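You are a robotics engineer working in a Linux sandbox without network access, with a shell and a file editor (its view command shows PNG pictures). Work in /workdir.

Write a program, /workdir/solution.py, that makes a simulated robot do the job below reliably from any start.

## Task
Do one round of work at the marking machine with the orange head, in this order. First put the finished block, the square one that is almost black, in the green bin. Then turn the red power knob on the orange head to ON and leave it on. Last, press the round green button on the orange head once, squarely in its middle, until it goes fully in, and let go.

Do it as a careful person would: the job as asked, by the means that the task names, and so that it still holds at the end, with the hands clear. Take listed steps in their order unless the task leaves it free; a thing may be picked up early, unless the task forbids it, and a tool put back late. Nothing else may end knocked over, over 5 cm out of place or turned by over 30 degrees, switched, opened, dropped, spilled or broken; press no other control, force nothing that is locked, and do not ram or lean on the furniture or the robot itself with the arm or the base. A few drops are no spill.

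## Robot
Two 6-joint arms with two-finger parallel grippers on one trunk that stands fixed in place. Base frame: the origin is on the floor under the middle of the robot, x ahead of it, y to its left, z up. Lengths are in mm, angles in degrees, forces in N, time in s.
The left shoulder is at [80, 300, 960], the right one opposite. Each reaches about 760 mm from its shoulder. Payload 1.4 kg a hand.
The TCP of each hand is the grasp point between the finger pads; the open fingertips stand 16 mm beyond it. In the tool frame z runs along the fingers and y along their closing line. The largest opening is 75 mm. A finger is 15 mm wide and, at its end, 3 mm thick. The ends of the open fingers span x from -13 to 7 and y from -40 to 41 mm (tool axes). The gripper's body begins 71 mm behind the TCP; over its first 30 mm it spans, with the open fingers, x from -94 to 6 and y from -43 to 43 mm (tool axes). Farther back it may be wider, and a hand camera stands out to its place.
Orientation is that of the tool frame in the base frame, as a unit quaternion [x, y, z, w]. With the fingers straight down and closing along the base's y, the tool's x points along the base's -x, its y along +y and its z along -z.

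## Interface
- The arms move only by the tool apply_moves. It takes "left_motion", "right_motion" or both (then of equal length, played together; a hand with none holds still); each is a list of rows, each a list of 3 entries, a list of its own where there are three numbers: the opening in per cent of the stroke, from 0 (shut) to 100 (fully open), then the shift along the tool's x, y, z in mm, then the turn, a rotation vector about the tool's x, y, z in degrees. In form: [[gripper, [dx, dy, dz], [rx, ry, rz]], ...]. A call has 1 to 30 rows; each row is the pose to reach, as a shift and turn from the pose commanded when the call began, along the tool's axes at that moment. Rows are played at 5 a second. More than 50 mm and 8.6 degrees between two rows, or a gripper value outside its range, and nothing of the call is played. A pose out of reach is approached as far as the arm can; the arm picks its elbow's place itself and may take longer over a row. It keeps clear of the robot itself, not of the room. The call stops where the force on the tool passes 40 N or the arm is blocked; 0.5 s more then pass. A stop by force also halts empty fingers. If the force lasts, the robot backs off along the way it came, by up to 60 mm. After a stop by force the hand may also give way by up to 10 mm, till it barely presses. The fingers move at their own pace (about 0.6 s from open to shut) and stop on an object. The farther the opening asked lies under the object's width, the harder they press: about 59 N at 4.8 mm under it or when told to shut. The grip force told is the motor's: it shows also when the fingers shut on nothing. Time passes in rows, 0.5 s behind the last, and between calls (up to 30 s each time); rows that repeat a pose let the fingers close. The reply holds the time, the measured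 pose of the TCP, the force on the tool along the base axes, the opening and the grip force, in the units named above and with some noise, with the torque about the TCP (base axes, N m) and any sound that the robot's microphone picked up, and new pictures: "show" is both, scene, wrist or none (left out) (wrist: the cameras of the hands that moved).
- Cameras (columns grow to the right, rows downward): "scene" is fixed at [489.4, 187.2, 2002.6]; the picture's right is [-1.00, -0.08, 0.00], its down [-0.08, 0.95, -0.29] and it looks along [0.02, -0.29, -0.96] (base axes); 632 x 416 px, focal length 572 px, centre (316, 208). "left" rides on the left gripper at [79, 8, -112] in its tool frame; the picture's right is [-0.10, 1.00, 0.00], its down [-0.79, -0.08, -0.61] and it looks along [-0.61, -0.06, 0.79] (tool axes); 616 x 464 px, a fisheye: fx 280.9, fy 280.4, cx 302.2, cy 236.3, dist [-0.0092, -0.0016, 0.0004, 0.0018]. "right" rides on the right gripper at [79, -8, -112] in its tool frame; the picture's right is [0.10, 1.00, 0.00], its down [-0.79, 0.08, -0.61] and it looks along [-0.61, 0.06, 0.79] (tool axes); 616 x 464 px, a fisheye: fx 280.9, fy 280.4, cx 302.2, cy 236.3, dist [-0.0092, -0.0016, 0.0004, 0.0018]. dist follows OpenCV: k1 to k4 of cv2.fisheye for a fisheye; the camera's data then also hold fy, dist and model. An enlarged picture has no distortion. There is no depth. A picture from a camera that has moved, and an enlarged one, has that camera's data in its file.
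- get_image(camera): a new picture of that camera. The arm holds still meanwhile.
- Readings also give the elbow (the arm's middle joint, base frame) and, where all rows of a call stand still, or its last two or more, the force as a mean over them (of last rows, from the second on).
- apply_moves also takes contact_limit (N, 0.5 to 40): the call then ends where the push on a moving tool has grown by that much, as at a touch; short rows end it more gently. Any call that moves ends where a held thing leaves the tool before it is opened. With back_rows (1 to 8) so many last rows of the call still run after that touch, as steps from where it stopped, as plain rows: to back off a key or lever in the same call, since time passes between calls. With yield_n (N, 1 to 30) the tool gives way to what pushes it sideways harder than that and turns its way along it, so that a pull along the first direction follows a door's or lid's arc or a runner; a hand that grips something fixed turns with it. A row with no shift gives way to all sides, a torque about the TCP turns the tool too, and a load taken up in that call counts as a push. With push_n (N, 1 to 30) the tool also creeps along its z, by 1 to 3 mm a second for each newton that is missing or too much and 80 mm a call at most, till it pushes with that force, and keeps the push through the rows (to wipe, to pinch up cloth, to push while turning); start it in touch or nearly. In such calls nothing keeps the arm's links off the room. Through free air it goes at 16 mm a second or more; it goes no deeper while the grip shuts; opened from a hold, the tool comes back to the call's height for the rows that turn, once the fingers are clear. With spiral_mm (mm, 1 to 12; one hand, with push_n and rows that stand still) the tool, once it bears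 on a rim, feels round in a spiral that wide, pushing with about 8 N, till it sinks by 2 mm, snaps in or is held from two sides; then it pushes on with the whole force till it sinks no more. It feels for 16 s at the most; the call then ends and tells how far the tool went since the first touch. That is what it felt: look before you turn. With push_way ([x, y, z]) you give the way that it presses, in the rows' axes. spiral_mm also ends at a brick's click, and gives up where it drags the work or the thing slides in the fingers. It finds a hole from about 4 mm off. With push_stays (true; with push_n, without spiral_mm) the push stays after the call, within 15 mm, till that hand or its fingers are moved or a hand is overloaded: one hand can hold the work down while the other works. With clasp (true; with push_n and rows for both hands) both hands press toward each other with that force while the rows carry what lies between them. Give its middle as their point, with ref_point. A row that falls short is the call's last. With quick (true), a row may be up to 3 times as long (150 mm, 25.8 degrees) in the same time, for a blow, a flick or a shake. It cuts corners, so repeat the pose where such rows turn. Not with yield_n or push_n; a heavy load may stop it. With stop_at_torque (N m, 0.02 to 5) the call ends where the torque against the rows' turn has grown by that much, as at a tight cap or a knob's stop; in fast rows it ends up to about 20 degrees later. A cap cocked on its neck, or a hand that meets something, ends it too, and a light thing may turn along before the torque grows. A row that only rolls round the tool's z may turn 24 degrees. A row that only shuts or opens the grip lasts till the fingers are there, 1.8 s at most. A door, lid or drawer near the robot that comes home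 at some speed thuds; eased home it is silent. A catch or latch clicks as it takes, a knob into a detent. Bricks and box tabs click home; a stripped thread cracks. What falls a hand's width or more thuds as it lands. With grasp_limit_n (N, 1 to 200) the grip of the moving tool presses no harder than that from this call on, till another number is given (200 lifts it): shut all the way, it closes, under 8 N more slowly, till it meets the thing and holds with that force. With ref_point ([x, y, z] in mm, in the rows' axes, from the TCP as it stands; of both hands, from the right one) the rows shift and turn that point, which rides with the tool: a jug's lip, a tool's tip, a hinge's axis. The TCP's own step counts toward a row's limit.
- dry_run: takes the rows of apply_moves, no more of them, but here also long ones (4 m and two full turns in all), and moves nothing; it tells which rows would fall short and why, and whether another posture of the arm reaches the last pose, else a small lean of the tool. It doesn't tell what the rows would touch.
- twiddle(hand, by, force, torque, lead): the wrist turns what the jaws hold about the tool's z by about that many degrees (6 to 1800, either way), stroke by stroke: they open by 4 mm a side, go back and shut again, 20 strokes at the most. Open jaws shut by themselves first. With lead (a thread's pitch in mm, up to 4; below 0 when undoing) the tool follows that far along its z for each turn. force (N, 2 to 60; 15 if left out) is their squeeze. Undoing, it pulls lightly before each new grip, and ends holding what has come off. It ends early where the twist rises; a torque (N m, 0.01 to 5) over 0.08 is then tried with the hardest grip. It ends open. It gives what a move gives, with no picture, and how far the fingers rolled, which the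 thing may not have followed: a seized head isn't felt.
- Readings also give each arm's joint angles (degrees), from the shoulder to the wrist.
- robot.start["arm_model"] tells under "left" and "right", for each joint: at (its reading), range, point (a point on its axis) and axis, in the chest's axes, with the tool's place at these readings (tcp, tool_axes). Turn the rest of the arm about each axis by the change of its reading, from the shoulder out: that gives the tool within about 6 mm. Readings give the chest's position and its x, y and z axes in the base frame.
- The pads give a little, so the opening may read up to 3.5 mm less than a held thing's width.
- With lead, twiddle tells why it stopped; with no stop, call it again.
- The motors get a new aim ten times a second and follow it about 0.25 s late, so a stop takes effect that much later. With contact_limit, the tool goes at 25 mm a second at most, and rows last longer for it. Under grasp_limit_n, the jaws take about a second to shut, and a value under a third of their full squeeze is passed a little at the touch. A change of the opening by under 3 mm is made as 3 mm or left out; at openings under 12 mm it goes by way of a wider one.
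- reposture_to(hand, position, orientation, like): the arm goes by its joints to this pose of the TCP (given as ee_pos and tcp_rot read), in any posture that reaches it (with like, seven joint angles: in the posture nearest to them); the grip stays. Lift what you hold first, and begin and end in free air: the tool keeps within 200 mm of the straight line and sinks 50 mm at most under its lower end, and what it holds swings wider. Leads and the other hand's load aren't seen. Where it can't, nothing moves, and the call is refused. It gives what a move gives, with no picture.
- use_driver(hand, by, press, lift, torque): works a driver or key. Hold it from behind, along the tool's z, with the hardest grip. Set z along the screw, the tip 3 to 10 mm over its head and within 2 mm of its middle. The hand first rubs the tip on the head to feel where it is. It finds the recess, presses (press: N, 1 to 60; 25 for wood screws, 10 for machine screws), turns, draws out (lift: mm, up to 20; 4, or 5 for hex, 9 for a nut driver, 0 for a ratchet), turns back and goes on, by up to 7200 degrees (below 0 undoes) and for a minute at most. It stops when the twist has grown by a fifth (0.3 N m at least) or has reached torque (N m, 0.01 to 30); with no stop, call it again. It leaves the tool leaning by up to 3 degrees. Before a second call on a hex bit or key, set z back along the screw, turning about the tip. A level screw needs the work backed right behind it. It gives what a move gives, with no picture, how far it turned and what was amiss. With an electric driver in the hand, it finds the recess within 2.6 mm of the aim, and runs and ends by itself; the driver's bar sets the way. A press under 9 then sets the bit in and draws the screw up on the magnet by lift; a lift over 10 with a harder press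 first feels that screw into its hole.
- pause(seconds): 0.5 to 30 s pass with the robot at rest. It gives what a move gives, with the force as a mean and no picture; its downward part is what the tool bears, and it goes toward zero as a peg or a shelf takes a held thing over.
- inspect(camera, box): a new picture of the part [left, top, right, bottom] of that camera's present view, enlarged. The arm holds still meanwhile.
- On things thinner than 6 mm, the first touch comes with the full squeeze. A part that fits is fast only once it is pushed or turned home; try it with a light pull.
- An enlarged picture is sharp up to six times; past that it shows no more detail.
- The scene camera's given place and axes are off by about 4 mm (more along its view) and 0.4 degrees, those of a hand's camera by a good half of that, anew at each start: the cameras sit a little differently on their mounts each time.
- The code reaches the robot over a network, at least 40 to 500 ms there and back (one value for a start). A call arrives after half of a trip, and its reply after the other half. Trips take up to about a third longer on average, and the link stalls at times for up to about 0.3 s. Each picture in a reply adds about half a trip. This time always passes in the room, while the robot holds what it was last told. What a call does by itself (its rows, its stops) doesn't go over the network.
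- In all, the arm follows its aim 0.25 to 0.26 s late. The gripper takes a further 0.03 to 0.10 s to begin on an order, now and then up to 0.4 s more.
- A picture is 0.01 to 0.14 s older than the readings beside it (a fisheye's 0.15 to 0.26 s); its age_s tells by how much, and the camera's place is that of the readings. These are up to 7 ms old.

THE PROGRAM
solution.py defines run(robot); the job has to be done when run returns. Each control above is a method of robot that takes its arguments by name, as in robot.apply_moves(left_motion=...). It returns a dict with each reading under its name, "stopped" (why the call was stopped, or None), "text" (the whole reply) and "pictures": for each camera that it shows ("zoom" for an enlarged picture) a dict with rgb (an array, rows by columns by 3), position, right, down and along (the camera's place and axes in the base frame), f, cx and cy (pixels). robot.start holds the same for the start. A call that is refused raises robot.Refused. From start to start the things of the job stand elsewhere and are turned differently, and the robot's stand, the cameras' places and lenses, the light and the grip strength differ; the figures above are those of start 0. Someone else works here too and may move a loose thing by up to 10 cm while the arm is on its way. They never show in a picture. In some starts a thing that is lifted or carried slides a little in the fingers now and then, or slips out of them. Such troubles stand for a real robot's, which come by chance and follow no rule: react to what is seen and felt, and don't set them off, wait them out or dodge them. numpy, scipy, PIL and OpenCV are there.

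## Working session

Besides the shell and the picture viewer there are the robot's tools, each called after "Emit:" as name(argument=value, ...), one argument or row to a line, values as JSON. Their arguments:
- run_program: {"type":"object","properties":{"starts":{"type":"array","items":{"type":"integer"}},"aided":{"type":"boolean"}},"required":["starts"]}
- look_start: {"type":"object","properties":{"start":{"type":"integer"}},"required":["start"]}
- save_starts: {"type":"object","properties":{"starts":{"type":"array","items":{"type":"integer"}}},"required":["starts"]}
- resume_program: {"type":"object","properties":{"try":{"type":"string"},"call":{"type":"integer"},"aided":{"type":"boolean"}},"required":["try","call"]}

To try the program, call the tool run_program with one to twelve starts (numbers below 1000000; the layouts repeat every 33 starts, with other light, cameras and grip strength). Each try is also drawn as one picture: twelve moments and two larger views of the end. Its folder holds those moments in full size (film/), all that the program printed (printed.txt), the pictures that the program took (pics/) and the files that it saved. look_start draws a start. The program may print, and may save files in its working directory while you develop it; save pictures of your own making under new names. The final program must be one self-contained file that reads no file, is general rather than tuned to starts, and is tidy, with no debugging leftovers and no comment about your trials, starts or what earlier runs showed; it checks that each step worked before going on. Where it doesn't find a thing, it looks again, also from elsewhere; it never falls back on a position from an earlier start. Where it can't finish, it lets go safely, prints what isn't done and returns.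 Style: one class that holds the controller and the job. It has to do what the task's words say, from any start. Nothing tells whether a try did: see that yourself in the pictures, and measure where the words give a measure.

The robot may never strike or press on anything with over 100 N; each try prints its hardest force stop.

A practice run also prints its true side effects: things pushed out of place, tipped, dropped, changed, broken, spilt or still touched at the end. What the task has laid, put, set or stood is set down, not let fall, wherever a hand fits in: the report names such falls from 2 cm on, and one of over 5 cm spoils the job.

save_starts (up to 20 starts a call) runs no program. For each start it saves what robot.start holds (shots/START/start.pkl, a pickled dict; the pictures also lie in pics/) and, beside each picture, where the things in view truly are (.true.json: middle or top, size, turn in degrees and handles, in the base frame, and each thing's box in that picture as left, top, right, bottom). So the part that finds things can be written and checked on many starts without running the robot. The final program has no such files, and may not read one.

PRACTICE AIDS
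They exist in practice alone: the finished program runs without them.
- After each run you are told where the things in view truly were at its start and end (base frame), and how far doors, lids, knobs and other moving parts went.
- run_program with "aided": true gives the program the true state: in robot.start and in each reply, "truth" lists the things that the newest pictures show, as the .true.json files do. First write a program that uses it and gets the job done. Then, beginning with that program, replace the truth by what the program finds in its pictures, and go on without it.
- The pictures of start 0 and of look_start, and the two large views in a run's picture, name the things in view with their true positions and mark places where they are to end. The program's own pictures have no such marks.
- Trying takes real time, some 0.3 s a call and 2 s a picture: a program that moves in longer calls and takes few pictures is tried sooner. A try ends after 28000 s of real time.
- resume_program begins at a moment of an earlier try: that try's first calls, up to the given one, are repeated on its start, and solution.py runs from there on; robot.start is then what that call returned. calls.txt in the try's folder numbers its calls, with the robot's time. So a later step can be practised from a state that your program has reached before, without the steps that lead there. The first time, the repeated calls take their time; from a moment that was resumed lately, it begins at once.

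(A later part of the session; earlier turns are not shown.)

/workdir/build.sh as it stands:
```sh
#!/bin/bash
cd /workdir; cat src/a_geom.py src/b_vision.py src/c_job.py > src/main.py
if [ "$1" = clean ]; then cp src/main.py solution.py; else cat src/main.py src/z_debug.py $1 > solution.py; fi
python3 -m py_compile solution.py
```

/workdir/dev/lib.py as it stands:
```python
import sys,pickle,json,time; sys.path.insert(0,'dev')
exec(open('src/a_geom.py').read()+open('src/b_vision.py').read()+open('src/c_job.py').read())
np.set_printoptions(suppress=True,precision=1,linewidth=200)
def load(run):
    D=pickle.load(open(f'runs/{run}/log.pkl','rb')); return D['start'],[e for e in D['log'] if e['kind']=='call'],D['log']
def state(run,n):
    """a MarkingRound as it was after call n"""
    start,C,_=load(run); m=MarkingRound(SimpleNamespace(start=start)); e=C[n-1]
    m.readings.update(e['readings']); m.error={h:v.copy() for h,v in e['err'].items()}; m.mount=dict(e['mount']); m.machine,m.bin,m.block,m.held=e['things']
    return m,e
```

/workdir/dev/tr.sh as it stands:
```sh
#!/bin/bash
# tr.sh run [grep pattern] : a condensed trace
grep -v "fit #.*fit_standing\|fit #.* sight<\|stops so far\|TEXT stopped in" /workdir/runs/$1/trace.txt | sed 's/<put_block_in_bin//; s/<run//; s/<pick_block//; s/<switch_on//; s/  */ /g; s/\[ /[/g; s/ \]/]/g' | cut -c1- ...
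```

Emit:
run_program(
  starts=[13,46,19,7],
  aided=true,
)

```text
start 13: the program ran to its end; ended at 173 s after 105 calls; force stops 0; side effects: none; picture: runs/015_start13/film.png
truly, at the start (base frame, mm): hardened sample middle [554.0, -112.0, 862.0], turned -74.0 degrees; pass bin top [780.0, -170.0, 852.0], turned 90.0 degrees; dot-peen marker power switch middle [656.0, 150.0, 1090.0], turned to 0.0 degrees (shut 0.0, open 90.0); dot-peen marker mark button middle [662.0, 50.0, 1080.0], slid to -0.0 (shut 0.0, open 5.0); annealed sample middle [740.0, -310.0, 862.0], turned 90.0 degrees; dot-peen marker stylus carriage middle [710.0, 100.0, 969.0], slid to 0.0 (shut -16.0, open 16.0); aluminium block middle [730.0, 100.0, 892.0], turned 90.0 degrees; pass bin middle [780.0, -170.0, 895.0], turned 90.0 degrees; anvil wipe middle [780.0, 400.0, 853.0], its own corners [[839.0, 318.0, 851.0], [841.0, 324.0, 853.0], [838.0, 325.0, 854.0], [833.0, 322.0, 856.0]], 27% lying open
truly, at the end (base frame, mm): hardened sample middle [749.0, -179.0, 865.0], turned -48.0 degrees; pass bin top [780.0, -170.0, 852.0], turned 90.0 degrees; dot-peen marker power switch middle [656.0, 150.0, 1090.0], turned to 90.0 degrees (shut 0.0, open 90.0); dot-peen marker mark button middle [662.0, 50.0, 1080.0], slid to -0.0 (shut 0.0, open 5.0); annealed sample middle [740.0, -310.0, 862.0], turned 90.0 degrees; dot-peen marker stylus carriage middle [710.0, 100.0, 969.0], slid to 0.4 (shut -16.0, open 16.0); dot-peen marker pin middle [710.0, 100.0, 921.0], slid to 0.5 (shut 0.0, open 7.0); hardness tester anvil middle [730.0, -600.0, 987.0], slid to 0.0 (shut 0.0, open 28.0); pass bin middle [780.0, -170.0, 895.0], turned 90.0 degrees
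truly, parts that move: dot-peen marker power switch turns from 0 (shut) to 90 (open) degrees: 0 at the start, 0 to 90 on the way, 90 at the end; dot-peen marker mark button slides from 0 (shut) to 5 (open) mm: -0 at the start, -0 to 5 on the way, -0 at the end; dot-peen marker stylus carriage slides from -16 (shut) to 16 (open) mm: 0 at the start, -6.1 to 9.5 on the way, 0.4 at the end; hardness tester anvil slides from 0 (shut) to 28 (open) mm: 0 at the start, 0 to 0 on the way, 0 at the end; hardness tester load lever turns from 0 (shut) to 70 (open) degrees: 0 at the start, 0 to 0 on the way, 0 at the end; dot-peen marker pin slides from 0 (shut) to 7 (open) mm: 0 at the start, 0 to 3.1 on the way, 0.5 at the end
Done: put the block in the bin.
Done: turn the power knob to ON.
Done: press the button.

start 46: the program ran to its end; ended at 170 s after 115 calls; force stops 0; side effects: none; picture: runs/015_start46/film.png
truly, at the start (base frame, mm): hardened sample middle [554.0, -112.0, 862.0], turned -74.0 degrees; pass bin top [780.0, -170.0, 852.0], turned 90.0 degrees; dot-peen marker power switch middle [656.0, 150.0, 1090.0], turned to 0.0 degrees (shut 0.0, open 90.0); dot-peen marker mark button middle [662.0, 50.0, 1080.0], slid to -0.0 (shut 0.0, open 5.0); annealed sample middle [740.0, -310.0, 862.0], turned 90.0 degrees; dot-peen marker stylus carriage middle [710.0, 100.0, 969.0], slid to 0.0 (shut -16.0, open 16.0); aluminium block middle [730.0, 100.0, 892.0], turned 90.0 degrees; pass bin middle [780.0, -170.0, 895.0], turned 90.0 degrees; anvil wipe middle [780.0, 400.0, 853.0], its own corners [[839.0, 318.0, 851.0], [841.0, 324.0, 853.0], [838.0, 325.0, 854.0], [833.0, 322.0, 856.0]], 27% lying open
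truly, at the end (base frame, mm): hardened sample middle [754.0, -181.0, 865.0], turned -78.0 degrees; pass bin top [780.0, -170.0, 852.0], turned 90.0 degrees; dot-peen marker power switch middle [656.0, 150.0, 1090.0], turned to 90.0 degrees (shut 0.0, open 90.0); dot-peen marker mark button middle [662.0, 50.0, 1080.0], slid to -0.0 (shut 0.0, open 5.0); annealed sample middle [740.0, -310.0, 862.0], turned 90.0 degrees; dot-peen marker stylus carriage middle [710.0, 100.0, 969.0], slid to 0.4 (shut -16.0, open 16.0); dot-peen marker pin middle [710.0, 100.0, 921.0], slid to 0.5 (shut 0.0, open 7.0); hardness tester anvil middle [730.0, -600.0, 987.0], slid to 0.0 (shut 0.0, open 28.0); pass bin middle [780.0, -170.0, 895.0], turned 90.0 degrees; aluminium block middle [730.0, 100.0, 892.0], turned 90.0 degrees; anvil wipe middle [780.0, 400.0, 853.0], its own corners [[839.0, 318.0, 851.0], [841.0, 324.0, 853.0], [838.0, 325.0, 854.0], [833.0, 322.0, 856.0]], 27% lying open
truly, parts that move: dot-peen marker power switch turns from 0 (shut) to 90 (open) degrees: 0 at the start, 0 to 90 on the way, 90 at the end; dot-peen marker mark button slides from 0 (shut) to 5 (open) mm: -0 at the start, -0 to 5 on the way, -0 at the end; dot-peen marker stylus carriage slides from -16 (shut) to 16 (open) mm: 0 at the start, -5.9 to 9.5 on the way, 0.4 at the end; hardness tester anvil slides from 0 (shut) to 28 (open) mm: 0 at the start, 0 to 0 on the way, 0 at the end; hardness tester load lever turns from 0 (shut) to 70 (open) degrees: 0 at the start, 0 to 0 on the way, 0 at the end; dot-peen marker pin slides from 0 (shut) to 7 (open) mm: 0 at the start, 0 to 0.5 on the way, 0.5 at the end
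Done: put the block in the bin.
Done: turn the power knob to ON.
Done: press the button.

start 19: the program ran to its end; ended at 211 s after 137 calls; force stops 0; side effects: none; picture: runs/015_start19/film.png
truly, at the start (base frame, mm): hardened sample middle [530.0, -288.0, 862.0], turned -7.0 degrees; pass bin top [780.0, -220.0, 852.0], turned 90.0 degrees; dot-peen marker power switch middle [656.0, 100.0, 1090.0], turned to 0.0 degrees (shut 0.0, open 90.0); dot-peen marker mark button middle [662.0, 0.0, 1080.0], slid to -0.0 (shut 0.0, open 5.0); anvil wipe middle [780.0, 350.0, 853.0], its own corners [[839.0, 268.0, 851.0], [841.0, 274.0, 853.0], [838.0, 275.0, 854.0], [833.0, 272.0, 856.0]], 27% lying open; dot-peen marker stylus carriage middle [710.0, 50.0, 969.0], slid to 0.0 (shut -16.0, open 16.0); aluminium block middle [730.0, 50.0, 892.0], turned 90.0 degrees; demagnetiser power switch middle [616.0, 690.0, 898.0], turned to 0.0 degrees (shut 0.0, open 90.0); hardness tester anvil middle [730.0, -650.0, 987.0], slid to 0.0 (shut 0.0, open 28.0)
truly, at the end (base frame, mm): hardened sample middle [742.0, -231.0, 865.0], turned -15.0 degrees; pass bin top [780.0, -220.0, 852.0], turned 90.0 degrees; dot-peen marker power switch middle [656.0, 100.0, 1090.0], turned to 89.5 degrees (shut 0.0, open 90.0); dot-peen marker mark button middle [662.0, 0.0, 1080.0], slid to -0.0 (shut 0.0, open 5.0); annealed sample middle [740.0, -360.0, 862.0], turned 90.0 degrees; pass bin middle [780.0, -220.0, 895.0], turned 90.0 degrees; dot-peen marker stylus carriage middle [710.0, 50.0, 969.0], slid to 0.4 (shut -16.0, open 16.0); anvil wipe middle [780.0, 350.0, 853.0], its own corners [[839.0, 268.0, 851.0], [841.0, 274.0, 853.0],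 [838.0, 275.0, 854.0], [833.0, 272.0, 856.0]], 27% lying open; dot-peen marker pin middle [710.0, 50.0, 921.0], slid to 0.5 (shut 0.0, open 7.0)
truly, parts that move: dot-peen marker power switch turns from 0 (shut) to 90 (open) degrees: 0 at the start, 0 to 90 on the way, 89.5 at the end; dot-peen marker mark button slides from 0 (shut) to 5 (open) mm: -0 at the start, -0 to 5 on the way, -0 at the end; dot-peen marker stylus carriage slides from -16 (shut) to 16 (open) mm: 0 at the start, -5.7 to 9.5 on the way, 0.4 at the end; demagnetiser power switch turns from 0 (shut) to 90 (open) degrees: 0 at the start, 0 to 0 on the way, 0 at the end; hardness tester anvil slides from 0 (shut) to 28 (open) mm: 0 at the start, 0 to 0 on the way, 0 at the end; hardness tester load lever turns from 0 (shut) to 70 (open) degrees: 0 at the start, 0 to 0 on the way, 0 at the end; dot-peen marker pin slides from 0 (shut) to 7 (open) mm: 0 at the start, 0 to 3.1 on the way, 0.5 at the end
Done: put the block in the bin.
Done: turn the power knob to ON.
Done: press the button.

start 7: the program ran to its end; ended at 222 s after 142 calls; force stops 0; side effects: none; picture: runs/015_start7/film.png
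truly, at the start (base frame, mm): hardened sample middle [531.0, -25.0, 862.0], turned 95.0 degrees; pass bin top [758.0, -111.0, 852.0], turned -88.0 degrees; dot-peen marker power switch middle [656.0, 200.0, 1090.0], turned to 0.0 degrees (shut 0.0, open 90.0); dot-peen marker mark button middle [662.0, 100.0, 1080.0], slid to -0.0 (shut 0.0, open 5.0); annealed sample middle [740.0, -260.0, 862.0], turned 90.0 degrees; dot-peen marker stylus carriage middle [710.0, 150.0, 969.0], slid to 0.0 (shut -16.0, open 16.0); aluminium block middle [730.0, 150.0, 892.0], turned 90.0 degrees; anvil wipe middle [780.0, 450.0, 853.0], its own corners [[839.0, 368.0, 851.0], [841.0, 374.0, 853.0], [838.0, 375.0, 854.0], [833.0, 372.0, 856.0]], 27% lying open; pass bin middle [758.0, -111.0, 895.0], turned -88.0 degrees; hardness tester anvil middle [730.0, -550.0, 987.0], slid to 0.0 (shut 0.0, open 28.0)
truly, at the end (base frame, mm): hardened sample middle [685.0, -121.0, 865.0], turned 93.0 degrees; pass bin top [758.0, -111.0, 852.0], turned -88.0 degrees; dot-peen marker power switch middle [656.0, 200.0, 1090.0], turned to 90.0 degrees (shut 0.0, open 90.0); dot-peen marker mark button middle [662.0, 100.0, 1080.0], slid to -0.0 (shut 0.0, open 5.0); dot-peen marker stylus carriage middle [710.0, 150.0, 969.0], slid to 0.4 (shut -16.0, open 16.0); dot-peen marker pin middle [710.0, 150.0, 921.0], slid to 0.5 (shut 0.0, open 7.0); annealed sample middle [740.0, -260.0, 862.0], turned 90.0 degrees; aluminium block middle [730.0, 150.0, 892.0], turned 90.0 degrees; anvil wipe middle [780.0, 450.0, 853.0], its own corners [[839.0, 368.0, 851.0], [841.0, 374.0, 853.0], [838.0, 375.0, 854.0], [833.0, 372.0, 856.0]], 27% lying open
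truly, parts that move: dot-peen marker power switch turns from 0 (shut) to 90 (open) degrees: 0 at the start, 0 to 90 on the way, 90 at the end; dot-peen marker mark button slides from 0 (shut) to 5 (open) mm: -0 at the start, -0 to 5 on the way, -0 at the end; dot-peen marker stylus carriage slides from -16 (shut) to 16 (open) mm: 0 at the start, -5.7 to 9.5 on the way, 0.4 at the end; hardness tester anvil slides from 0 (shut) to 28 (open) mm: 0 at the start, 0 to 0 on the way, 0 at the end; dot-peen marker pin slides from 0 (shut) to 7 (open) mm: 0 at the start, 0 to 4.7 on the way, 0.5 at the end
Done: put the block in the bin.
Done: turn the power knob to ON.
Done: press the button.
```

```bash
cd /workdir && python3 dev/rep.py 015 | sed 's/  */ /g'; for r in 015_start13 015_start46; do dev/tr.sh $r | grep -E "sight |set_down|PART|carry" | cut -c1-190 | head -44; done
```

```text
015_start13 t172 appr 1 low ['11'] knob ['2.52', '86.10', '85.51'] F27 inbin T pre[-4.4 -1. -2.1] in[ 4.7 -0.3 -2.7] tilt4.2 stages2 pressmoves13
 M:75 mnt:85,87 B:65,66 K:69,95 sB:78,86,90 sK:80,87,90 held:98,98 sP:55,57,59
015_start19 t211 appr 2 low ['98', '5'] knob ['1.05', '85.42', '84.59'] F27 inbin FT pre[-3.9 0.6 0.2] in[ 4.8 1.1 -0.4] tilt4.9 stages2 pressmoves13
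 M:86 mnt:87,87 B:90,93,95 K:87,96,94,97 sB:66,76,77 sK:89,90,91 held:93,100 sP:56,57,62
015_start46 t170 appr 1 low ['5'] knob ['0.98', '85.00', '85.35'] F25 inbin T pre[-4.6 -1.1 -1. ] in[ 4.1 -0.3 -2.4] tilt4.4 stages2 pressmoves14
 M:86 mnt:79,88 B:82,84 K:73,98 sB:88,88,89 sK:86,86,86 held:98,100 sP:47,51,58
015_start7 t222 appr 2 low ['-2'] knob ['1.52', '85.54', '85.94'] F28 inbin FT pre[-3.9 -0. 1.1] in[ 3.3 -0.2 0.7] tilt3.2 stages2 pressmoves27
 M:82 mnt:59,86,90 B:80,82,85 K:71,85,98,98 sB:49,82,84 sK:4,86,89 held:92,94 sP:46,56,57
 sight 0.86 error [-2.4 3. 5.4 -0.1 -4. -0.2] at [513.3 -121.4 953.5]
 sight 0.96 error [-3.2 5.4 4.1 -0.2 -4.3 0.2] at [532.7 -114.8 935.9]
 sight 0.87 error [-2.4 5.3 4. -0.4 -4.2 0.1] at [541.9 -115.1 907.9]
 sight 0.90 error [-2.4 5.6 3.9 -0.4 -4.1 0.1] at [549.2 -113.7 888.6]
 sight 0.81 error [-2.1 5.6 3.8 -0.3 -4.2 0.] at [555.2 -113.5 861.9]
#31 t46.9 carry<carry_to_bin r to [553.1 -114.5 996.7] miss [7.2 2. 9.9 0.3 -0.5 0.1] lead [12.8 4.1 28.4] F [8. 4. -0.] g 49.8
#32 t49.0 carry<carry_to_bin r to [609.9 -180.7 996.7] miss [-10.4 1.2 -35.9 -2.2 4.1 0.9] lead [23.2 2.9 64.3] F [-4. -2. -9.] g 49.8
#33 t50.5 carry<carry_to_bin r to [609.9 -180.7 996.7] miss [7.1 3. 8.3 0.1 -1.1 -0.1] lead [16.1 -0.1 56.1] F [3. 2. -5.] g 49.8
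#34 t51.7 carry<carry_to_bin r to [609.9 -180.7 996.7] miss [0.7 0.3 4. -0. -0.7 -0.1] lead [15.3 -0.4 52.1] F [1. 0. -6.] g 49.8
 fit #36 sight_held_block<sight_bin<carry_to_bin dark 0.99 [-0.2 -0.1 0.8 0.3 0.4 0.4]
 sight 0.90 error [-6. 3.3 6.5 -0.4 -3.2 -0.2] at [606.8 -182.9 1003.6]
#37 t58.0 carry<carry_to_bin r to [711.6 -181. 991.7] miss [-1.9 -0.1 -12.7 0.6 1.8 -0.7] lead [17. -0.1 64.6] F [14. 3. -2.] g 49.8
#38 t59.1 carry<carry_to_bin r to [711.6 -181. 991.7] miss [5.1 0.9 8.1 0.5 -1.5 0.2] lead [11.4 -1.1 56.5] F [12. 3. -2.] g 49.8
#39 t60.4 carry<carry_to_bin r to [711.6 -181. 991.7] miss [0.7 0. -1.6 -0.1 0.2 0.3] lead [13.4 -0.7 58.] F [14. 3. -3.] g 49.8
 fit #41 sight_held_block<sight_bin<carry_to_bin dark 0.99 [-0. 0. 0. -0. -0. -0.]
 sight 0.79 error [-11.3 2.5 2.6 -0.8 -3.1 -0.8] at [706.8 -182. 985.1]
#42 t65.2 set_down r to [713.7 -181. 992.2] miss [-0.5 0.2 3.6 -0. -0. 0.] lead [14.1 -0.7 55.7] F [2. 1. -4.] g 49.8
#43 t67.1 set_down r to [732.5 -181. 938.2] miss [0.2 0.8 8.4 0. -0.6 -0.2] lead [17.8 -0.8 47.3] F [2. 1. -2.] g 49.8
#44 t68.3 set_down r to [732.5 -181. 938.2] miss [1.2 -0. -3.6 0.1 -0.1 -0.1] lead [17.5 -0.6 50.9] F [-4. -0. -3.] g 49.8
#45 t69.6 set_down r to [739.4 -181.1 911.2] miss [-2.1 0.2 -5.6 0. 0.8 0.] lead [20.4 -0.6 56.6] F [-14. -3. -5.] g 49.8
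#46 t70.7 set_down r to [739.4 -181.1 911.2] miss [0.4 -0.1 -0.5 0.2 -0.3 0.1] lead [19.1 -0.7 57.1] F [1. 1. -4.] g 49.8
#47 t72.0 set_down r to [744.7 -181.1 884.2] miss [0.5 0.4 9.3 0.1 -0.6 0.] lead [19.2 -1. 47.8] F [1. 0. -3.] g 49.8
#48 t73.1 set_down r to [744.7 -181.1 884.2] miss [0.5 -0.7 -1.2 -0.2 -0.1 0.2] lead [19.2 -0.2 49.1] F [-4. -1. -4.] g 49.8
 PART at [750.3 -181.9 878.4] lowest 11 gap 49.8
#50 t76.2 set_down r to [732.5 -181. 938.2] miss [3.6 -2. 6. -0.1 -1.3 -0.1] lead [-0.7 -1.4 9.7] F [-2. 0. -2.] g 59.7
#51 t78.1 set_down r to [710.7 -181.5 1002.2] miss [0.1 -3.8 0.7 -0. -0.1 -0.1] lead [-3. 2.1 9.1] F [1. -0. -2.] g 59.7
 sight 0.83 error [7.2 2.5 -18.5 1.2 2.6 1.2] at [569.6 134.9 1105.4]
 sight 0.75 error [7.5 2.2 -20.3 0.9 2.5 0.4] at [600.5 151.2 1079.]
 sight 0.69 error [7.3 2.3 -20.6 0.8 2.3 0.6] at [618.6 152.2 1080.9]
 sight 0.81 error [7.8 1.5 -18.9 1.3 2.7 0.7] at [562. 130. 1117.7]
 sight 0.77 error [6.1 2.6 -19. 1.6 2.6 0.1] at [582.3 51.7 1075.2]
 sight 0.57 error [6.6 2.4 -19.1 1.5 3.1 0.] at [612.6 51.5 1071.2]
 sight 0.56 error [7.4 1. -20.1 1.4 2.7 0.4] at [630.5 50.1 1072.4]
 sight 0.59 error [5.1 -0.2 -18.5 1.6 2.4 0.7] at [647.2 49.4 1071.2]
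 sight 0.86 error [7.9 1.4 -19. 1.2 2.8 0.9] at [564.8 133.7 1117.6]
 sight 0.90 error [-12.1 -0.8 10.7 0.2 -4.1 0.4] at [505.6 -127.6 975.1]
 sight 0.94 error [-12.9 1.8 9.5 0.1 -4.5 1.] at [523.4 -117.3 941.8]
 sight 0.86 error [-12.4 1.8 9.5 0.2 -4.3 1.] at [531.6 -120.1 912.9]
 sight 0.86 error [-12.1 1.8 9.3 0. -4.3 0.8] at [537.4 -118.7 891.]
 sight 0.87 error [-12. 1.8 9. -0. -4.3 0.7] at [543.6 -116.4 867.3]
#32 t43.8 carry<carry_to_bin r to [543.7 -116.5 1002.2] miss [5.4 1.9 13.8 0.5 -1.5 0.1] lead [10.9 2.8 21.] F [4. 2. -0.] g 49.8
#33 t45.8 carry<carry_to_bin r to [598.9 -183.4 1002.2] miss [-14.7 1.5 -42.6 -2.3 5.5 1.] lead [25.6 1.3 63.7] F [-5. -2. -9.] g 49.8
#34 t47.5 carry<carry_to_bin r to [598.9 -183.4 1002.2] miss [9.5 -0.3 6.1 -0. -0.8 -0.3] lead [16.1 1.7 57.6] F [0. 0. -7.] g 49.8
#35 t48.5 carry<carry_to_bin r to [598.9 -183.4 1002.2] miss [1.3 -1.3 5.7 0.2 -0.8 -0.2] lead [14.9 3. 52.] F [6. 1. -3.] g 49.8
 fit #37 sight_held_block<sight_bin<carry_to_bin dark 0.99 [-0.4 -0.2 0.8 0.4 0.4 0.3]
 sight 0.89 error [-15. -0.5 12.2 -0.4 -3.5 0.2] at [597.1 -187.1 1011.]
#38 t54.1 carry<carry_to_bin r to [700.7 -183.3 997.1] miss [-3.1 2.3 -9.3 0.5 1.5 -0.6] lead [18.3 0.8 61.3] F [10. 3. -1.] g 49.8
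#39 t55.1 carry<carry_to_bin r to [700.7 -183.3 997.1] miss [4.9 2.4 14.8 1. -2.4 0.2] lead [12.4 -1.8 46.5] F [2. 1. -2.] g 49.8
#40 t56.4 carry<carry_to_bin r to [700.7 -183.3 997.1] miss [0.9 -0.4 4. 0. -0.3 0.2] lead [13.3 -1. 42.5] F [5. 1. -3.] g 49.8
 fit #42 sight_held_block<sight_bin<carry_to_bin dark 1.00 [0. 0. 0. -0. -0. -0.]
 sight 0.88 error [-19.7 0.8 9.1 -0.6 -3.4 -0.4] at [696.8 -182.7 997.6]
#43 t61.1 set_down r to [704.1 -183.3 997.5] miss [-1.9 -0.3 -6. -0.3 0.9 -0.] lead [15.9 -0.4 48.9] F [-5. 0. -5.] g 49.8
#44 t62.1 set_down r to [704.1 -183.3 997.5] miss [1.2 0.4 -7.4 -0.2 0.3 -0.] lead [13.9 -0.9 56.3] F [-5. -1. -6.] g 49.8
#45 t63.1 set_down r to [704.1 -183.3 997.5] miss [0.8 -0.5 2.1 0.1 -0.4 0.2] lead [12. -0.5 54.2] F [2. 0. -3.] g 49.8
#46 t64.5 set_down r to [715.4 -183.3 967.5] miss [-1.2 1.1 9.8 0. -0.4 0.1] lead [15. -1.3 44.4] F [4. 1. -2.] g 49.8
#47 t65.5 set_down r to [715.4 -183.3 967.5] miss [0.9 0.2 -9.2 -0.2 0.4 -0.] lead [15.3 -1.2 53.6] F [17. 4. -3.] g 49.8
#48 t66.5 set_down r to [715.4 -183.3 967.5] miss [-0.2 -1.4 -10.2 -0.2 1.1 -0.2] lead [14.5 0.1 63.8] F [6. 1. -4.] g 49.8
#49 t67.8 set_down r to [723.8 -183.3 940.5] miss [-0.2 0. 20. 0.3 -1.2 -0.1] lead [16.3 0.3 43.8] F [-2. 0. -3.] g 49.8
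#50 t69.0 set_down r to [723.8 -183.3 940.5] miss [3.7 0.5 -4.6 0.1 0. 0.2] lead [14.8 0.1 48.4] F [6. 2. -3.] g 49.8
#51 t70.0 set_down r to [723.8 -183.3 940.5] miss [0.3 -0.2 -12.7 -0.1 1.1 0.3] lead [16.6 0.6 61.1] F [-2. -0. -5.] g 49.8
#52 t71.2 set_down r to [730.5 -183.3 913.5] miss [1.5 -0.2 11.5 -0. -0.8 -0.1] lead [16.5 1. 49.6] F [8. 2. -3.] g 49.8
#53 t72.2 set_down r to [730.5 -183.3 913.5] miss [-1.3 -0.4 -3.2 -0.1 0.3 -0.1] lead [19.8 1.7 52.8] F [-13. -3. -5.] g 49.8
#54 t73.4 set_down r to [735.7 -183.3 886.5] miss [-0.1 0.3 5.9 -0.1 -0. -0.2] lead [20. 1.4 46.9] F [-0. -0. -3.] g 49.8
#55 t74.4 set_down r to [735.7 -183.3 886.5] miss [1.8 0.4 4.1 0.4 -0.8 0.2] lead [19.5 1.2 42.8] F [6. 2. -2.] g 49.8
#56 t75.4 set_down r to [735.7 -183.3 883.5] miss [0.1 0.4 -10.5 -0.1 0.8 0.] lead [20. 0.8 53.3] F [-13. -3. -4.] g 49.8
#57 t76.5 set_down r to [735.7 -183.3 883.5] miss [2.6 0.7 -1.2 0.3 -0.8 0.1] lead [18.1 0.2 54.5] F [-8. -2. -4.] g 49.8
 PART at [744.5 -182.7 878.4] lowest 5 gap 49.8
#59 t79.1 set_down r to [723.8 -183.3 940.5] miss [2.7 -1.5 8.6 -0.1 -0.8 -0.2] lead [1. -0.2 9.9] F [-2. -0. -1.] g 59.8
#60 t80.4 set_down r to [715.4 -183.3 967.5] miss [4.7 -1.8 -3.9 -0.1 -0.3 -0.3] lead [-1.9 2. 13.8] F [10. 2. -0.] g 59.8
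#61 t82.0 set_down r to [701. -183.9 1007.5] miss [-0.7 -1.6 0.7 -0. -0.3 -0.1] lead [-1.2 3.5 13.1] F [-7. -2. -4.] g 59.8
 sight 0.82 error [-4.4 -1. -15.4 1.5 3. 1.3] at [546. 128.6 1110.5]
 sight 0.80 error [-4.9 -3.3 -17.5 1. 2.9 1.] at [589.2 145. 1082.3]
 sight 0.77 error [-4.9 -2.6 -17.9 1. 2.6 1.4] at [606.7 147.7 1083.5]
 sight 0.82 error [-4.4 -3. -15.8 1.4 3.2 1.2] at [551.4 125.4 1122.1]
 sight 0.73 error [-5.7 -1.9 -14.5 1.7 3.8 0.2] at [570.7 46.3 1079.6]
 sight 0.51 error [-4.6 -3.2 -17.5 1.6 2.4 0.9] at [602.8 46.2 1070.9]
 sight 0.47 error [-4.5 -3.8 -18.1 1.7 2.4 1.1] at [618.8 47.4 1074.1]
 sight 0.58 error [-7.1 -4.9 -16.3 1.8 2.3 1.2] at [635.1 45.1 1075.2]
 sight 0.79 error [-4.7 -4.1 -16. 1.4 3.2 1.4] at [553.8 128.8 1120.2]
```

```bash
cd /workdir && ls shots | head -30 | tr '\n' ' '; echo; python3 - <<'EOF'
import json,glob,os
for s in range(20):
    f=glob.glob(f'shots/{s}/pics/*scene.true.json')
    if not f: print(s,'none'); continue
    T=json.load(open(f[0]))
    T=T if isinstance(T,list) else T.get('things',T)
    out=[]
    for t in T:
        n=t['name']
        if n in('pass bin','hardened sample','annealed sample','dot-peen marker power switch'):
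            out.append((n[:8],t.get('middle',t.get('top')),t.get('turn',t.get('turned'))))
    print(s,out)
EOF
cat dev/t_way.py; for r in 015_start13 015_start7; do grep -n "heard" runs/$r/trace.txt; done
```

```text
0 1 10 11 12 13 14 15 16 17 18 19 2 3 4 5 6 7 8 9 
0 [('hardened', None, None), ('pass bin', [780.0, -220.0, 852.0], None), ('dot-peen', None, None), ('annealed', None, None), ('pass bin', None, None)]
1 [('hardened', None, None), ('pass bin', [780.0, -170.0, 852.0], None), ('dot-peen', None, None), ('annealed', None, None), ('pass bin', None, None)]
2 [('hardened', None, None), ('pass bin', [780.0, -170.0, 852.0], None), ('dot-peen', None, None), ('annealed', None, None), ('pass bin', None, None)]
3 [('hardened', None, None), ('pass bin', [780.0, -120.0, 852.0], None), ('dot-peen', None, None), ('annealed', None, None), ('pass bin', None, None)]
4 [('hardened', None, None), ('pass bin', [780.0, -170.0, 852.0], None), ('dot-peen', None, None), ('annealed', None, None), ('pass bin', None, None)]
5 [('hardened', None, None), ('pass bin', [780.0, -170.0, 852.0], None), ('dot-peen', None, None), ('annealed', None, None), ('pass bin', None, None)]
6 [('hardened', None, None), ('pass bin', [819.0, -152.0, 852.0], None), ('dot-peen', None, None), ('annealed', None, None)]
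7 [('hardened', None, None), ('pass bin', [758.0, -111.0, 852.0], None), ('dot-peen', None, None), ('annealed', None, None), ('pass bin', None, None)]
8 [('hardened', None, None), ('pass bin', [780.0, -170.0, 852.0], None), ('dot-peen', None, None), ('annealed', None, None), ('pass bin', None, None)]
9 [('hardened', None, None), ('pass bin', [763.0, -158.0, 852.0], None), ('dot-peen', None, None), ('annealed', None, None), ('pass bin', None, None)]
10 [('hardened', None, None), ('pass bin', [749.0, -215.0, 852.0], None), ('dot-peen', None, None), ('annealed', None, None), ('pass bin', None, None)]
11 [('hardened', None, None), ('pass bin', [780.0, -220.0, 852.0], None), ('dot-peen', None, None)]
12 [('hardened', None, None), ('pass bin', [763.0, -108.0, 852.0], None), ('dot-peen', None, None), ('annealed', None, None), ('pass bin', None, None)]
13 [('hardened', None, None), ('pass bin', [780.0, -170.0, 852.0], None), ('dot-peen', None, None), ('annealed', None, None), ('pass bin', None, None)]
14 [('hardened', None, None), ('pass bin', [780.0, -170.0, 852.0], None), ('dot-peen', None, None), ('annealed', None, None), ('pass bin', None, None)]
15 [('hardened', None, None), ('pass bin', [780.0, -170.0, 852.0], None), ('dot-peen', None, None), ('annealed', None, None), ('pass bin', None, None)]
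16 [('hardened', None, None), ('pass bin', [790.0, -205.0, 852.0], None), ('dot-peen', None, None), ('annealed', None, None), ('pass bin', None, None)]
17 [('hardened', None, None), ('pass bin', [780.0, -170.0, 852.0], None), ('dot-peen', None, None), ('annealed', None, None), ('pass bin', None, None)]
18 [('hardened', None, None), ('pass bin', [780.0, -170.0, 852.0], None), ('dot-peen', None, None), ('annealed', None, None), ('pass bin', None, None)]
19 [('hardened', None, None), ('pass bin', [780.0, -220.0, 852.0], None), ('dot-peen', None, None)]
exec(open('dev/lib.py').read())
for run,n in (('010_start5',52),('010_start16',51),('010_start18',69)):
    m,e=state(run,n); print(run,'err',m.error['right'],'bin',m.bin[:3,3],'shoulder',m.shoulder['right'],'held',m.held[:3,3],turn_of(m.held))
    off=m.bin[:3,3]-{'010_start5':(780,-170,850),'010_start16':(790,-205,850),'010_start18':(780,-170,850)}[run]
    for y in (-220,-170,-120,-100):
        row=[]
        for x in (780,795,810,820):
            m.bin=pose_of(np.add((x,y,850),off))
            try:
                w=m.plan_way_in(); B=w.end@m.held
                row.append('%d: low %2.0f ctr %2.0f t%.0f'%(x,m.height_over_floor(w.end),B[2,3]-m.bin[2,3]-15,np.degrees(np.arccos(-w.end[2,2]))))
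            except RuntimeError as r: row.append('%d: none'%x)
        print(y,' | '.join(row))
95:   TEXT heard: click
117:   TEXT heard: click
138:   TEXT heard: click
177:   TEXT heard: click
```

```bash
cd /workdir && python3 dev/t_way.py; python3 - <<'EOF'
import json,glob,os
for s in range(20):
    f=glob.glob(f'shots/{s}/pics/*scene.true.json')
    T=json.load(open(f[0]))
    T=T if isinstance(T,list) else T.get('things',T)
    if s==0: print(T[0],T[1])
    out=[]
    for t in T:
        n=t['name']
        if n=='hardened sample' or (n=='pass bin' and 'top' in t):
            out.append([v for k,v in t.items() if k in('top','centre','center','middle','turn_deg','yaw','yaw_deg','turn','position') or 'turn' in k or 'midd' in k])
    print(s,out)
EOF
```

```text
010_start5 err [ -8.4  -4.9 -10.1   0.2   1.3   0.4] bin [ 773.9 -169.2  850.2] shoulder [  59.9 -300.1  959.8] held [ 4.5 -0.1  9.1] [  -0.4 -144.6   -0.2]
-220 780: low  0 ctr  6 t50 | 795: low  6 ctr 14 t56 | 810: low  9 ctr 19 t62 | 820: low 12 ctr 23 t66
-170 780: low  3 ctr 10 t54 | 795: low  0 ctr  9 t58 | 810: low  9 ctr 20 t64 | 820: low 18 ctr 30 t70
-120 780: low  3 ctr 12 t58 | 795: low  9 ctr 20 t64 | 810: low 18 ctr 30 t70 | 820: low 39 ctr 51 t68
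-100 780: low  9 ctr 19 t62 | 795: low 15 ctr 27 t68 | 810: low 39 ctr 50 t64 | 820: low 42 ctr 54 t70
010_start16 err [ 10.2   2.4 -19.   -1.2   3.2   0.5] bin [ 802.4 -202.4  846.6] shoulder [  59.8 -300.   959.9] held [ 3.7 -0.2  7.2] [  -0.4 -144.3    0.3]
-220 780: low  0 ctr  5 t48 | 795: low  0 ctr  7 t52 | 810: low  0 ctr  9 t58 | 820: low  9 ctr 19 t64
-170 780: low  0 ctr  6 t50 | 795: low  0 ctr  8 t56 | 810: low  6 ctr 16 t62 | 820: low 12 ctr 23 t66
-120 780: low  0 ctr  8 t56 | 795: low  6 ctr 16 t62 | 810: low 15 ctr 26 t68 | 820: low 24 ctr 36 t72
-100 780: low  0 ctr  9 t58 | 795: low  9 ctr 19 t64 | 810: low 21 ctr 33 t70 | 820: low 42 ctr 52 t64
010_start18 err [ -1.6  -3.9 -11.6  -1.3   1.8   1.2] bin [ 782.5 -169.5  850.1] shoulder [  60.1 -300.   960. ] held [ 0.9  0.  12.8] [   0.  -135.2   -0.2]
-220 780: low  0 ctr  2 t50 | 795: low  3 ctr  8 t56 | 810: low  9 ctr 16 t62 | 820: low 15 ctr 23 t66
-170 780: low  0 ctr  4 t54 | 795: low  3 ctr  8 t58 | 810: low 12 ctr 20 t64 | 820: low 21 ctr 30 t70
-120 780: low  3 ctr  8 t58 | 795: low 12 ctr 20 t64 | 810: low 24 ctr 34 t72 | 820: low 45 ctr 53 t66
-100 780: low  9 ctr 16 t62 | 795: low 18 ctr 27 t68 | 810: low 42 ctr 51 t70 | 820: low 48 ctr 56 t66
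{'name': 'hardened sample', 'centre': [573.0, -299.0, 862.0], 'size': [50.0, 50.0, 25.0], 'yaw': -173.0, 'tilt': 0, 'foot_top_z': [850.0, 875.0], 'box': [288, 130, 312, 156]} {'name': 'pass bin', 'top': [780.0, -220.0, 852.0], 'size': [164.0, 210.0], 'yaw': 90.0}
0 [[[573.0, -299.0, 862.0], -173.0], [[780.0, -220.0, 852.0], 90.0]]
1 [[[586.0, -192.0, 862.0], -1.0], [[780.0, -170.0, 852.0], 90.0]]
2 [[[581.0, -113.0, 862.0], 57.0], [[780.0, -170.0, 852.0], 90.0]]
3 [[[520.0, -4.0, 862.0], -153.0], [[780.0, -120.0, 852.0], 90.0]]
4 [[[527.0, -54.0, 862.0], 11.0], [[780.0, -170.0, 852.0], 90.0]]
5 [[[588.0, -226.0, 862.0], 177.0], [[780.0, -170.0, 852.0], 90.0]]
6 [[[571.0, -255.0, 862.0], -178.0], [[819.0, -152.0, 852.0], -89.0]]
7 [[[531.0, -25.0, 862.0], 95.0], [[758.0, -111.0, 852.0], -88.0]]
8 [[[526.0, -67.0, 862.0], -35.0], [[780.0, -170.0, 852.0], 90.0]]
9 [[[577.0, -173.0, 862.0], -28.0], [[763.0, -158.0, 852.0], 93.0]]
10 [[[507.0, -228.0, 862.0], 32.0], [[749.0, -215.0, 852.0], -96.0]]
11 [[[551.0, -281.0, 862.0], 26.0], [[780.0, -220.0, 852.0], 90.0]]
12 [[[539.0, -38.0, 862.0], -131.0], [[763.0, -108.0, 852.0], -89.0]]
13 [[[554.0, -112.0, 862.0], -74.0], [[780.0, -170.0, 852.0], 90.0]]
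14 [[[511.0, -113.0, 862.0], 33.0], [[780.0, -170.0, 852.0], 90.0]]
15 [[[520.0, -189.0, 862.0], -37.0], [[780.0, -170.0, 852.0], 90.0]]
16 [[[573.0, -236.0, 862.0], 103.0], [[790.0, -205.0, 852.0], 92.0]]
17 [[[523.0, -132.0, 862.0], 179.0], [[780.0, -170.0, 852.0], 90.0]]
18 [[[571.0, -257.0, 862.0], -151.0], [[780.0, -170.0, 852.0], 90.0]]
19 [[[530.0, -288.0, 862.0], -7.0], [[780.0, -220.0, 852.0], 90.0]]
```

```bash
cd /workdir && cat > dev/f_blind.py <<'EOF'


def _blind(name):
    f = getattr(MarkingRound, name)
    def g(self, camera):
        return None if camera == "scene" else f(self, camera)
    setattr(MarkingRound, name, g)
_BLIND = {0: ["find_machine"], 1: ["find_bin"], 2: ["find_block"], 3: ["find_machine", "find_bin", "find_block"]}
_run0 = run
def run(robot):
    y = [t for t in robot.start["truth"] if t["name"] == "hardened sample"][0]["centre"][1]
    k = {-299: 0, -192: 1, -113: 2, -4: 3}[round(y)]
    for n in _BLIND[k]: _blind(n)
    print("blind:", _BLIND[k])
    _run0(robot)
EOF
./build.sh dev/f_blind.py
```

```text
(no output)
```

Emit:
run_program(
  starts=[66,67,68,69],
  aided=true,
)

```text
start 66: the program ran to its end; ended at 179 s after 109 calls; force stops 1, the hardest at 40 N; side effects: none; picture: runs/016_start66/film.png
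truly, at the start (base frame, mm): hardened sample middle [573.0, -299.0, 862.0], turned -173.0 degrees; pass bin top [780.0, -220.0, 852.0], turned 90.0 degrees; dot-peen marker power switch middle [656.0, 100.0, 1090.0], turned to 0.0 degrees (shut 0.0, open 90.0); dot-peen marker mark button middle [662.0, 0.0, 1080.0], slid to -0.0 (shut 0.0, open 5.0); annealed sample middle [740.0, -360.0, 862.0], turned 90.0 degrees; pass bin middle [780.0, -220.0, 895.0], turned 90.0 degrees; anvil wipe middle [780.0, 350.0, 853.0], its own corners [[839.0, 268.0, 851.0], [841.0, 274.0, 853.0], [838.0, 275.0, 854.0], [833.0, 272.0, 856.0]], 27% lying open; dot-peen marker stylus carriage middle [710.0, 50.0, 969.0], slid to 0.0 (shut -16.0, open 16.0); aluminium block middle [730.0, 50.0, 892.0], turned 90.0 degrees; demagnetiser power switch middle [616.0, 690.0, 898.0], turned to 0.0 degrees (shut 0.0, open 90.0)
truly, at the end (base frame, mm): hardened sample middle [727.0, -231.0, 865.0], turned -180.0 degrees; pass bin top [780.0, -220.0, 852.0], turned 90.0 degrees; dot-peen marker power switch middle [656.0, 100.0, 1090.0], turned to 90.0 degrees (shut 0.0, open 90.0); dot-peen marker mark button middle [662.0, 0.0, 1080.0], slid to -0.0 (shut 0.0, open 5.0); annealed sample middle [740.0, -360.0, 862.0], turned 90.0 degrees; pass bin middle [780.0, -220.0, 895.0], turned 90.0 degrees; dot-peen marker stylus carriage middle [710.0, 50.0, 969.0], slid to 0.4 (shut -16.0, open 16.0)
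truly, parts that move: dot-peen marker power switch turns from 0 (shut) to 90 (open) degrees: 0 at the start, 0 to 90 on the way, 90 at the end; dot-peen marker mark button slides from 0 (shut) to 5 (open) mm: -0 at the start, -0 to 5 on the way, -0 at the end; dot-peen marker stylus carriage slides from -16 (shut) to 16 (open) mm: 0 at the start, -6.3 to 9.5 on the way, 0.4 at the end; demagnetiser power switch turns from 0 (shut) to 90 (open) degrees: 0 at the start, 0 to 0 on the way, 0 at the end; hardness tester anvil slides from 0 (shut) to 28 (open) mm: 0 at the start, 0 to 0 on the way, 0 at the end; hardness tester load lever turns from 0 (shut) to 70 (open) degrees: 0 at the start, 0 to 0 on the way, 0 at the end; dot-peen marker pin slides from 0 (shut) to 7 (open) mm: 0 at the start, 0 to 4.4 on the way, 0.5 at the end
blind: ['find_machine']
Done: put the block in the bin.
Done: turn the power knob to ON.
Done: press the button.

start 67: the program ran to its end; ended at 194 s after 114 calls; force stops 0; side effects: none; picture: runs/016_start67/film.png
truly, at the start (base frame, mm): hardened sample middle [586.0, -192.0, 862.0], turned -1.0 degrees; pass bin top [780.0, -170.0, 852.0], turned 90.0 degrees; dot-peen marker power switch middle [656.0, 150.0, 1090.0], turned to 0.0 degrees (shut 0.0, open 90.0); dot-peen marker mark button middle [662.0, 50.0, 1080.0], slid to -0.0 (shut 0.0, open 5.0); annealed sample middle [740.0, -310.0, 862.0], turned 90.0 degrees; dot-peen marker stylus carriage middle [710.0, 100.0, 969.0], slid to 0.0 (shut -16.0, open 16.0); aluminium block middle [730.0, 100.0, 892.0], turned 90.0 degrees; pass bin middle [780.0, -170.0, 895.0], turned 90.0 degrees; anvil wipe middle [780.0, 400.0, 853.0], its own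 corners [[839.0, 318.0, 851.0], [841.0, 324.0, 853.0], [838.0, 325.0, 854.0], [833.0, 322.0, 856.0]], 27% lying open
truly, at the end (base frame, mm): hardened sample middle [733.0, -181.0, 865.0], turned 1.0 degrees; pass bin top [780.0, -170.0, 852.0], turned 90.0 degrees; dot-peen marker power switch middle [656.0, 150.0, 1090.0], turned to 90.0 degrees (shut 0.0, open 90.0); dot-peen marker mark button middle [662.0, 50.0, 1080.0], slid to -0.0 (shut 0.0, open 5.0); dot-peen marker stylus carriage middle [710.0, 100.0, 969.0], slid to 0.4 (shut -16.0, open 16.0); dot-peen marker pin middle [710.0, 100.0, 921.0], slid to 0.5 (shut 0.0, open 7.0); annealed sample middle [740.0, -310.0, 862.0], turned 90.0 degrees; aluminium block middle [730.0, 100.0, 892.0], turned 90.0 degrees; anvil wipe middle [780.0, 400.0, 853.0], its own corners [[839.0, 318.0, 851.0], [841.0, 324.0, 853.0], [838.0, 325.0, 854.0], [833.0, 322.0, 856.0]], 27% lying open; pass bin middle [780.0, -170.0, 895.0], turned 90.0 degrees
truly, parts that move: dot-peen marker power switch turns from 0 (shut) to 90 (open) degrees: 0 at the start, 0 to 90 on the way, 90 at the end; dot-peen marker mark button slides from 0 (shut) to 5 (open) mm: -0 at the start, -0 to 5 on the way, -0 at the end; dot-peen marker stylus carriage slides from -16 (shut) to 16 (open) mm: 0 at the start, -6.4 to 9.5 on the way, 0.4 at the end; hardness tester anvil slides from 0 (shut) to 28 (open) mm: 0 at the start, 0 to 0 on the way, 0 at the end; dot-peen marker pin slides from 0 (shut) to 7 (open) mm: 0 at the start, 0 to 4.7 on the way, 0.5 at the end; hardness tester load lever turns from 0 (shut) to 70 (open) degrees: 0 at the start, 0 to 0 on the way, 0 at the end
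blind: ['find_bin']
Done: put the block in the bin.
Done: turn the power knob to ON.
Done: press the button.

start 68: the program ran to its end; ended at 237 s after 138 calls; force stops 0; side effects: none; picture: runs/016_start68/film.png
truly, at the start (base frame, mm): hardened sample middle [581.0, -113.0, 862.0], turned 57.0 degrees; pass bin top [780.0, -170.0, 852.0], turned 90.0 degrees; dot-peen marker power switch middle [656.0, 150.0, 1090.0], turned to 0.0 degrees (shut 0.0, open 90.0); dot-peen marker mark button middle [662.0, 50.0, 1080.0], slid to -0.0 (shut 0.0, open 5.0); annealed sample middle [740.0, -310.0, 862.0], turned 90.0 degrees; dot-peen marker stylus carriage middle [710.0, 100.0, 969.0], slid to 0.0 (shut -16.0, open 16.0); aluminium block middle [730.0, 100.0, 892.0], turned 90.0 degrees; pass bin middle [780.0, -170.0, 895.0], turned 90.0 degrees; anvil wipe middle [780.0, 400.0, 853.0], its own corners [[839.0, 318.0, 851.0], [841.0, 324.0, 853.0], [838.0, 325.0, 854.0], [833.0, 322.0, 856.0]], 27% lying open
truly, at the end (base frame, mm): hardened sample middle [728.0, -181.0, 865.0], turned 0.0 degrees; pass bin top [780.0, -170.0, 852.0], turned 90.0 degrees; dot-peen marker power switch middle [656.0, 150.0, 1090.0], turned to 90.0 degrees (shut 0.0, open 90.0); dot-peen marker mark button middle [662.0, 50.0, 1080.0], slid to -0.0 (shut 0.0, open 5.0); annealed sample middle [740.0, -310.0, 862.0], turned 90.0 degrees; dot-peen marker stylus carriage middle [710.0, 100.0, 969.0], slid to 0.4 (shut -16.0, open 16.0); dot-peen marker pin middle [710.0, 100.0, 921.0], slid to 0.5 (shut 0.0, open 7.0); pass bin middle [780.0, -170.0, 895.0], turned 90.0 degrees; hardness tester anvil middle [730.0, -600.0, 987.0], slid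 to 0.0 (shut 0.0, open 28.0); aluminium block middle [730.0, 100.0, 892.0], turned 90.0 degrees; anvil wipe middle [780.0, 400.0, 853.0], its own corners [[839.0, 318.0, 851.0], [841.0, 324.0, 853.0], [838.0, 325.0, 854.0], [833.0, 322.0, 856.0]], 27% lying open
truly, parts that move: dot-peen marker power switch turns from 0 (shut) to 90 (open) degrees: 0 at the start, 0 to 90 on the way, 90 at the end; dot-peen marker mark button slides from 0 (shut) to 5 (open) mm: -0 at the start, -0 to 5 on the way, -0 at the end; dot-peen marker stylus carriage slides from -16 (shut) to 16 (open) mm: 0 at the start, -5.5 to 9.5 on the way, 0.4 at the end; hardness tester anvil slides from 0 (shut) to 28 (open) mm: 0 at the start, 0 to 0 on the way, 0 at the end; dot-peen marker pin slides from 0 (shut) to 7 (open) mm: 0 at the start, 0 to 4.1 on the way, 0.5 at the end; hardness tester load lever turns from 0 (shut) to 70 (open) degrees: 0 at the start, 0 to 0 on the way, 0 at the end
blind: ['find_block']
Done: put the block in the bin.
Done: turn the power knob to ON.
Done: press the button.

start 69: the program ran to its end; ended at 174 s after 108 calls; force stops 0; side effects: none; picture: runs/016_start69/film.png
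truly, at the start (base frame, mm): hardened sample middle [520.0, -4.0, 862.0], turned -153.0 degrees; pass bin top [780.0, -120.0, 852.0], turned 90.0 degrees; dot-peen marker power switch middle [656.0, 200.0, 1090.0], turned to 0.0 degrees (shut 0.0, open 90.0); dot-peen marker mark button middle [662.0, 100.0, 1080.0], slid to -0.0 (shut 0.0, open 5.0); annealed sample middle [740.0, -260.0, 862.0], turned 90.0 degrees; dot-peen marker stylus carriage middle [710.0, 150.0, 969.0], slid to 0.0 (shut -16.0, open 16.0); aluminium block middle [730.0, 150.0, 892.0], turned 90.0 degrees; pass bin middle [780.0, -120.0, 895.0], turned 90.0 degrees; anvil wipe middle [780.0, 450.0, 853.0], its own corners [[839.0, 368.0, 851.0], [841.0, 374.0, 853.0], [838.0, 375.0, 854.0], [833.0, 372.0, 856.0]], 27% lying open; hardness tester anvil middle [730.0, -550.0, 987.0], slid to 0.0 (shut 0.0, open 28.0)
truly, at the end (base frame, mm): hardened sample middle [750.0, -135.0, 865.0], turned -176.0 degrees; pass bin top [780.0, -120.0, 852.0], turned 90.0 degrees; dot-peen marker power switch middle [656.0, 200.0, 1090.0], turned to 0.0 degrees (shut 0.0, open 90.0); dot-peen marker mark button middle [662.0, 100.0, 1080.0], slid to -0.0 (shut 0.0, open 5.0); dot-peen marker stylus carriage middle [710.0, 150.0, 969.0], slid to 0.0 (shut -16.0, open 16.0); dot-peen marker pin middle [710.0, 150.0, 922.0], slid to 0.0 (shut 0.0, open 7.0); aluminium block middle [730.0, 150.0, 892.0], turned 90.0 degrees; annealed sample middle [740.0, -260.0, 862.0], turned 90.0 degrees; pass bin middle [780.0, -120.0, 895.0], turned 90.0 degrees
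truly, parts that move: dot-peen marker power switch turns from 0 (shut) to 90 (open) degrees: 0 at the start, 0 to 0 on the way, 0 at the end; dot-peen marker mark button slides from 0 (shut) to 5 (open) mm: -0 at the start, -0 to -0 on the way, -0 at the end; dot-peen marker stylus carriage slides from -16 (shut) to 16 (open) mm: 0 at the start, 0 to 0 on the way, 0 at the end; hardness tester anvil slides from 0 (shut) to 28 (open) mm: 0 at the start, 0 to 0 on the way, 0 at the end; hardness tester anvil handwheel turns from 0 (shut) to 720 (open) degrees: 0 at the start, 0 to 0 on the way, 0 at the end; dot-peen marker pin slides from 0 (shut) to 7 (open) mm: 0 at the start, 0 to 0 on the way, 0 at the end; hardness tester load lever turns from 0 (shut) to 70 (open) degrees: 0 at the start, 0 to 0 on the way, 0 at the end
blind: ['find_machine', 'find_bin', 'find_block']
Done: put the block in the bin.
Not done: turn the power knob to ON; press the button (the knob's setting can't be seen).
```

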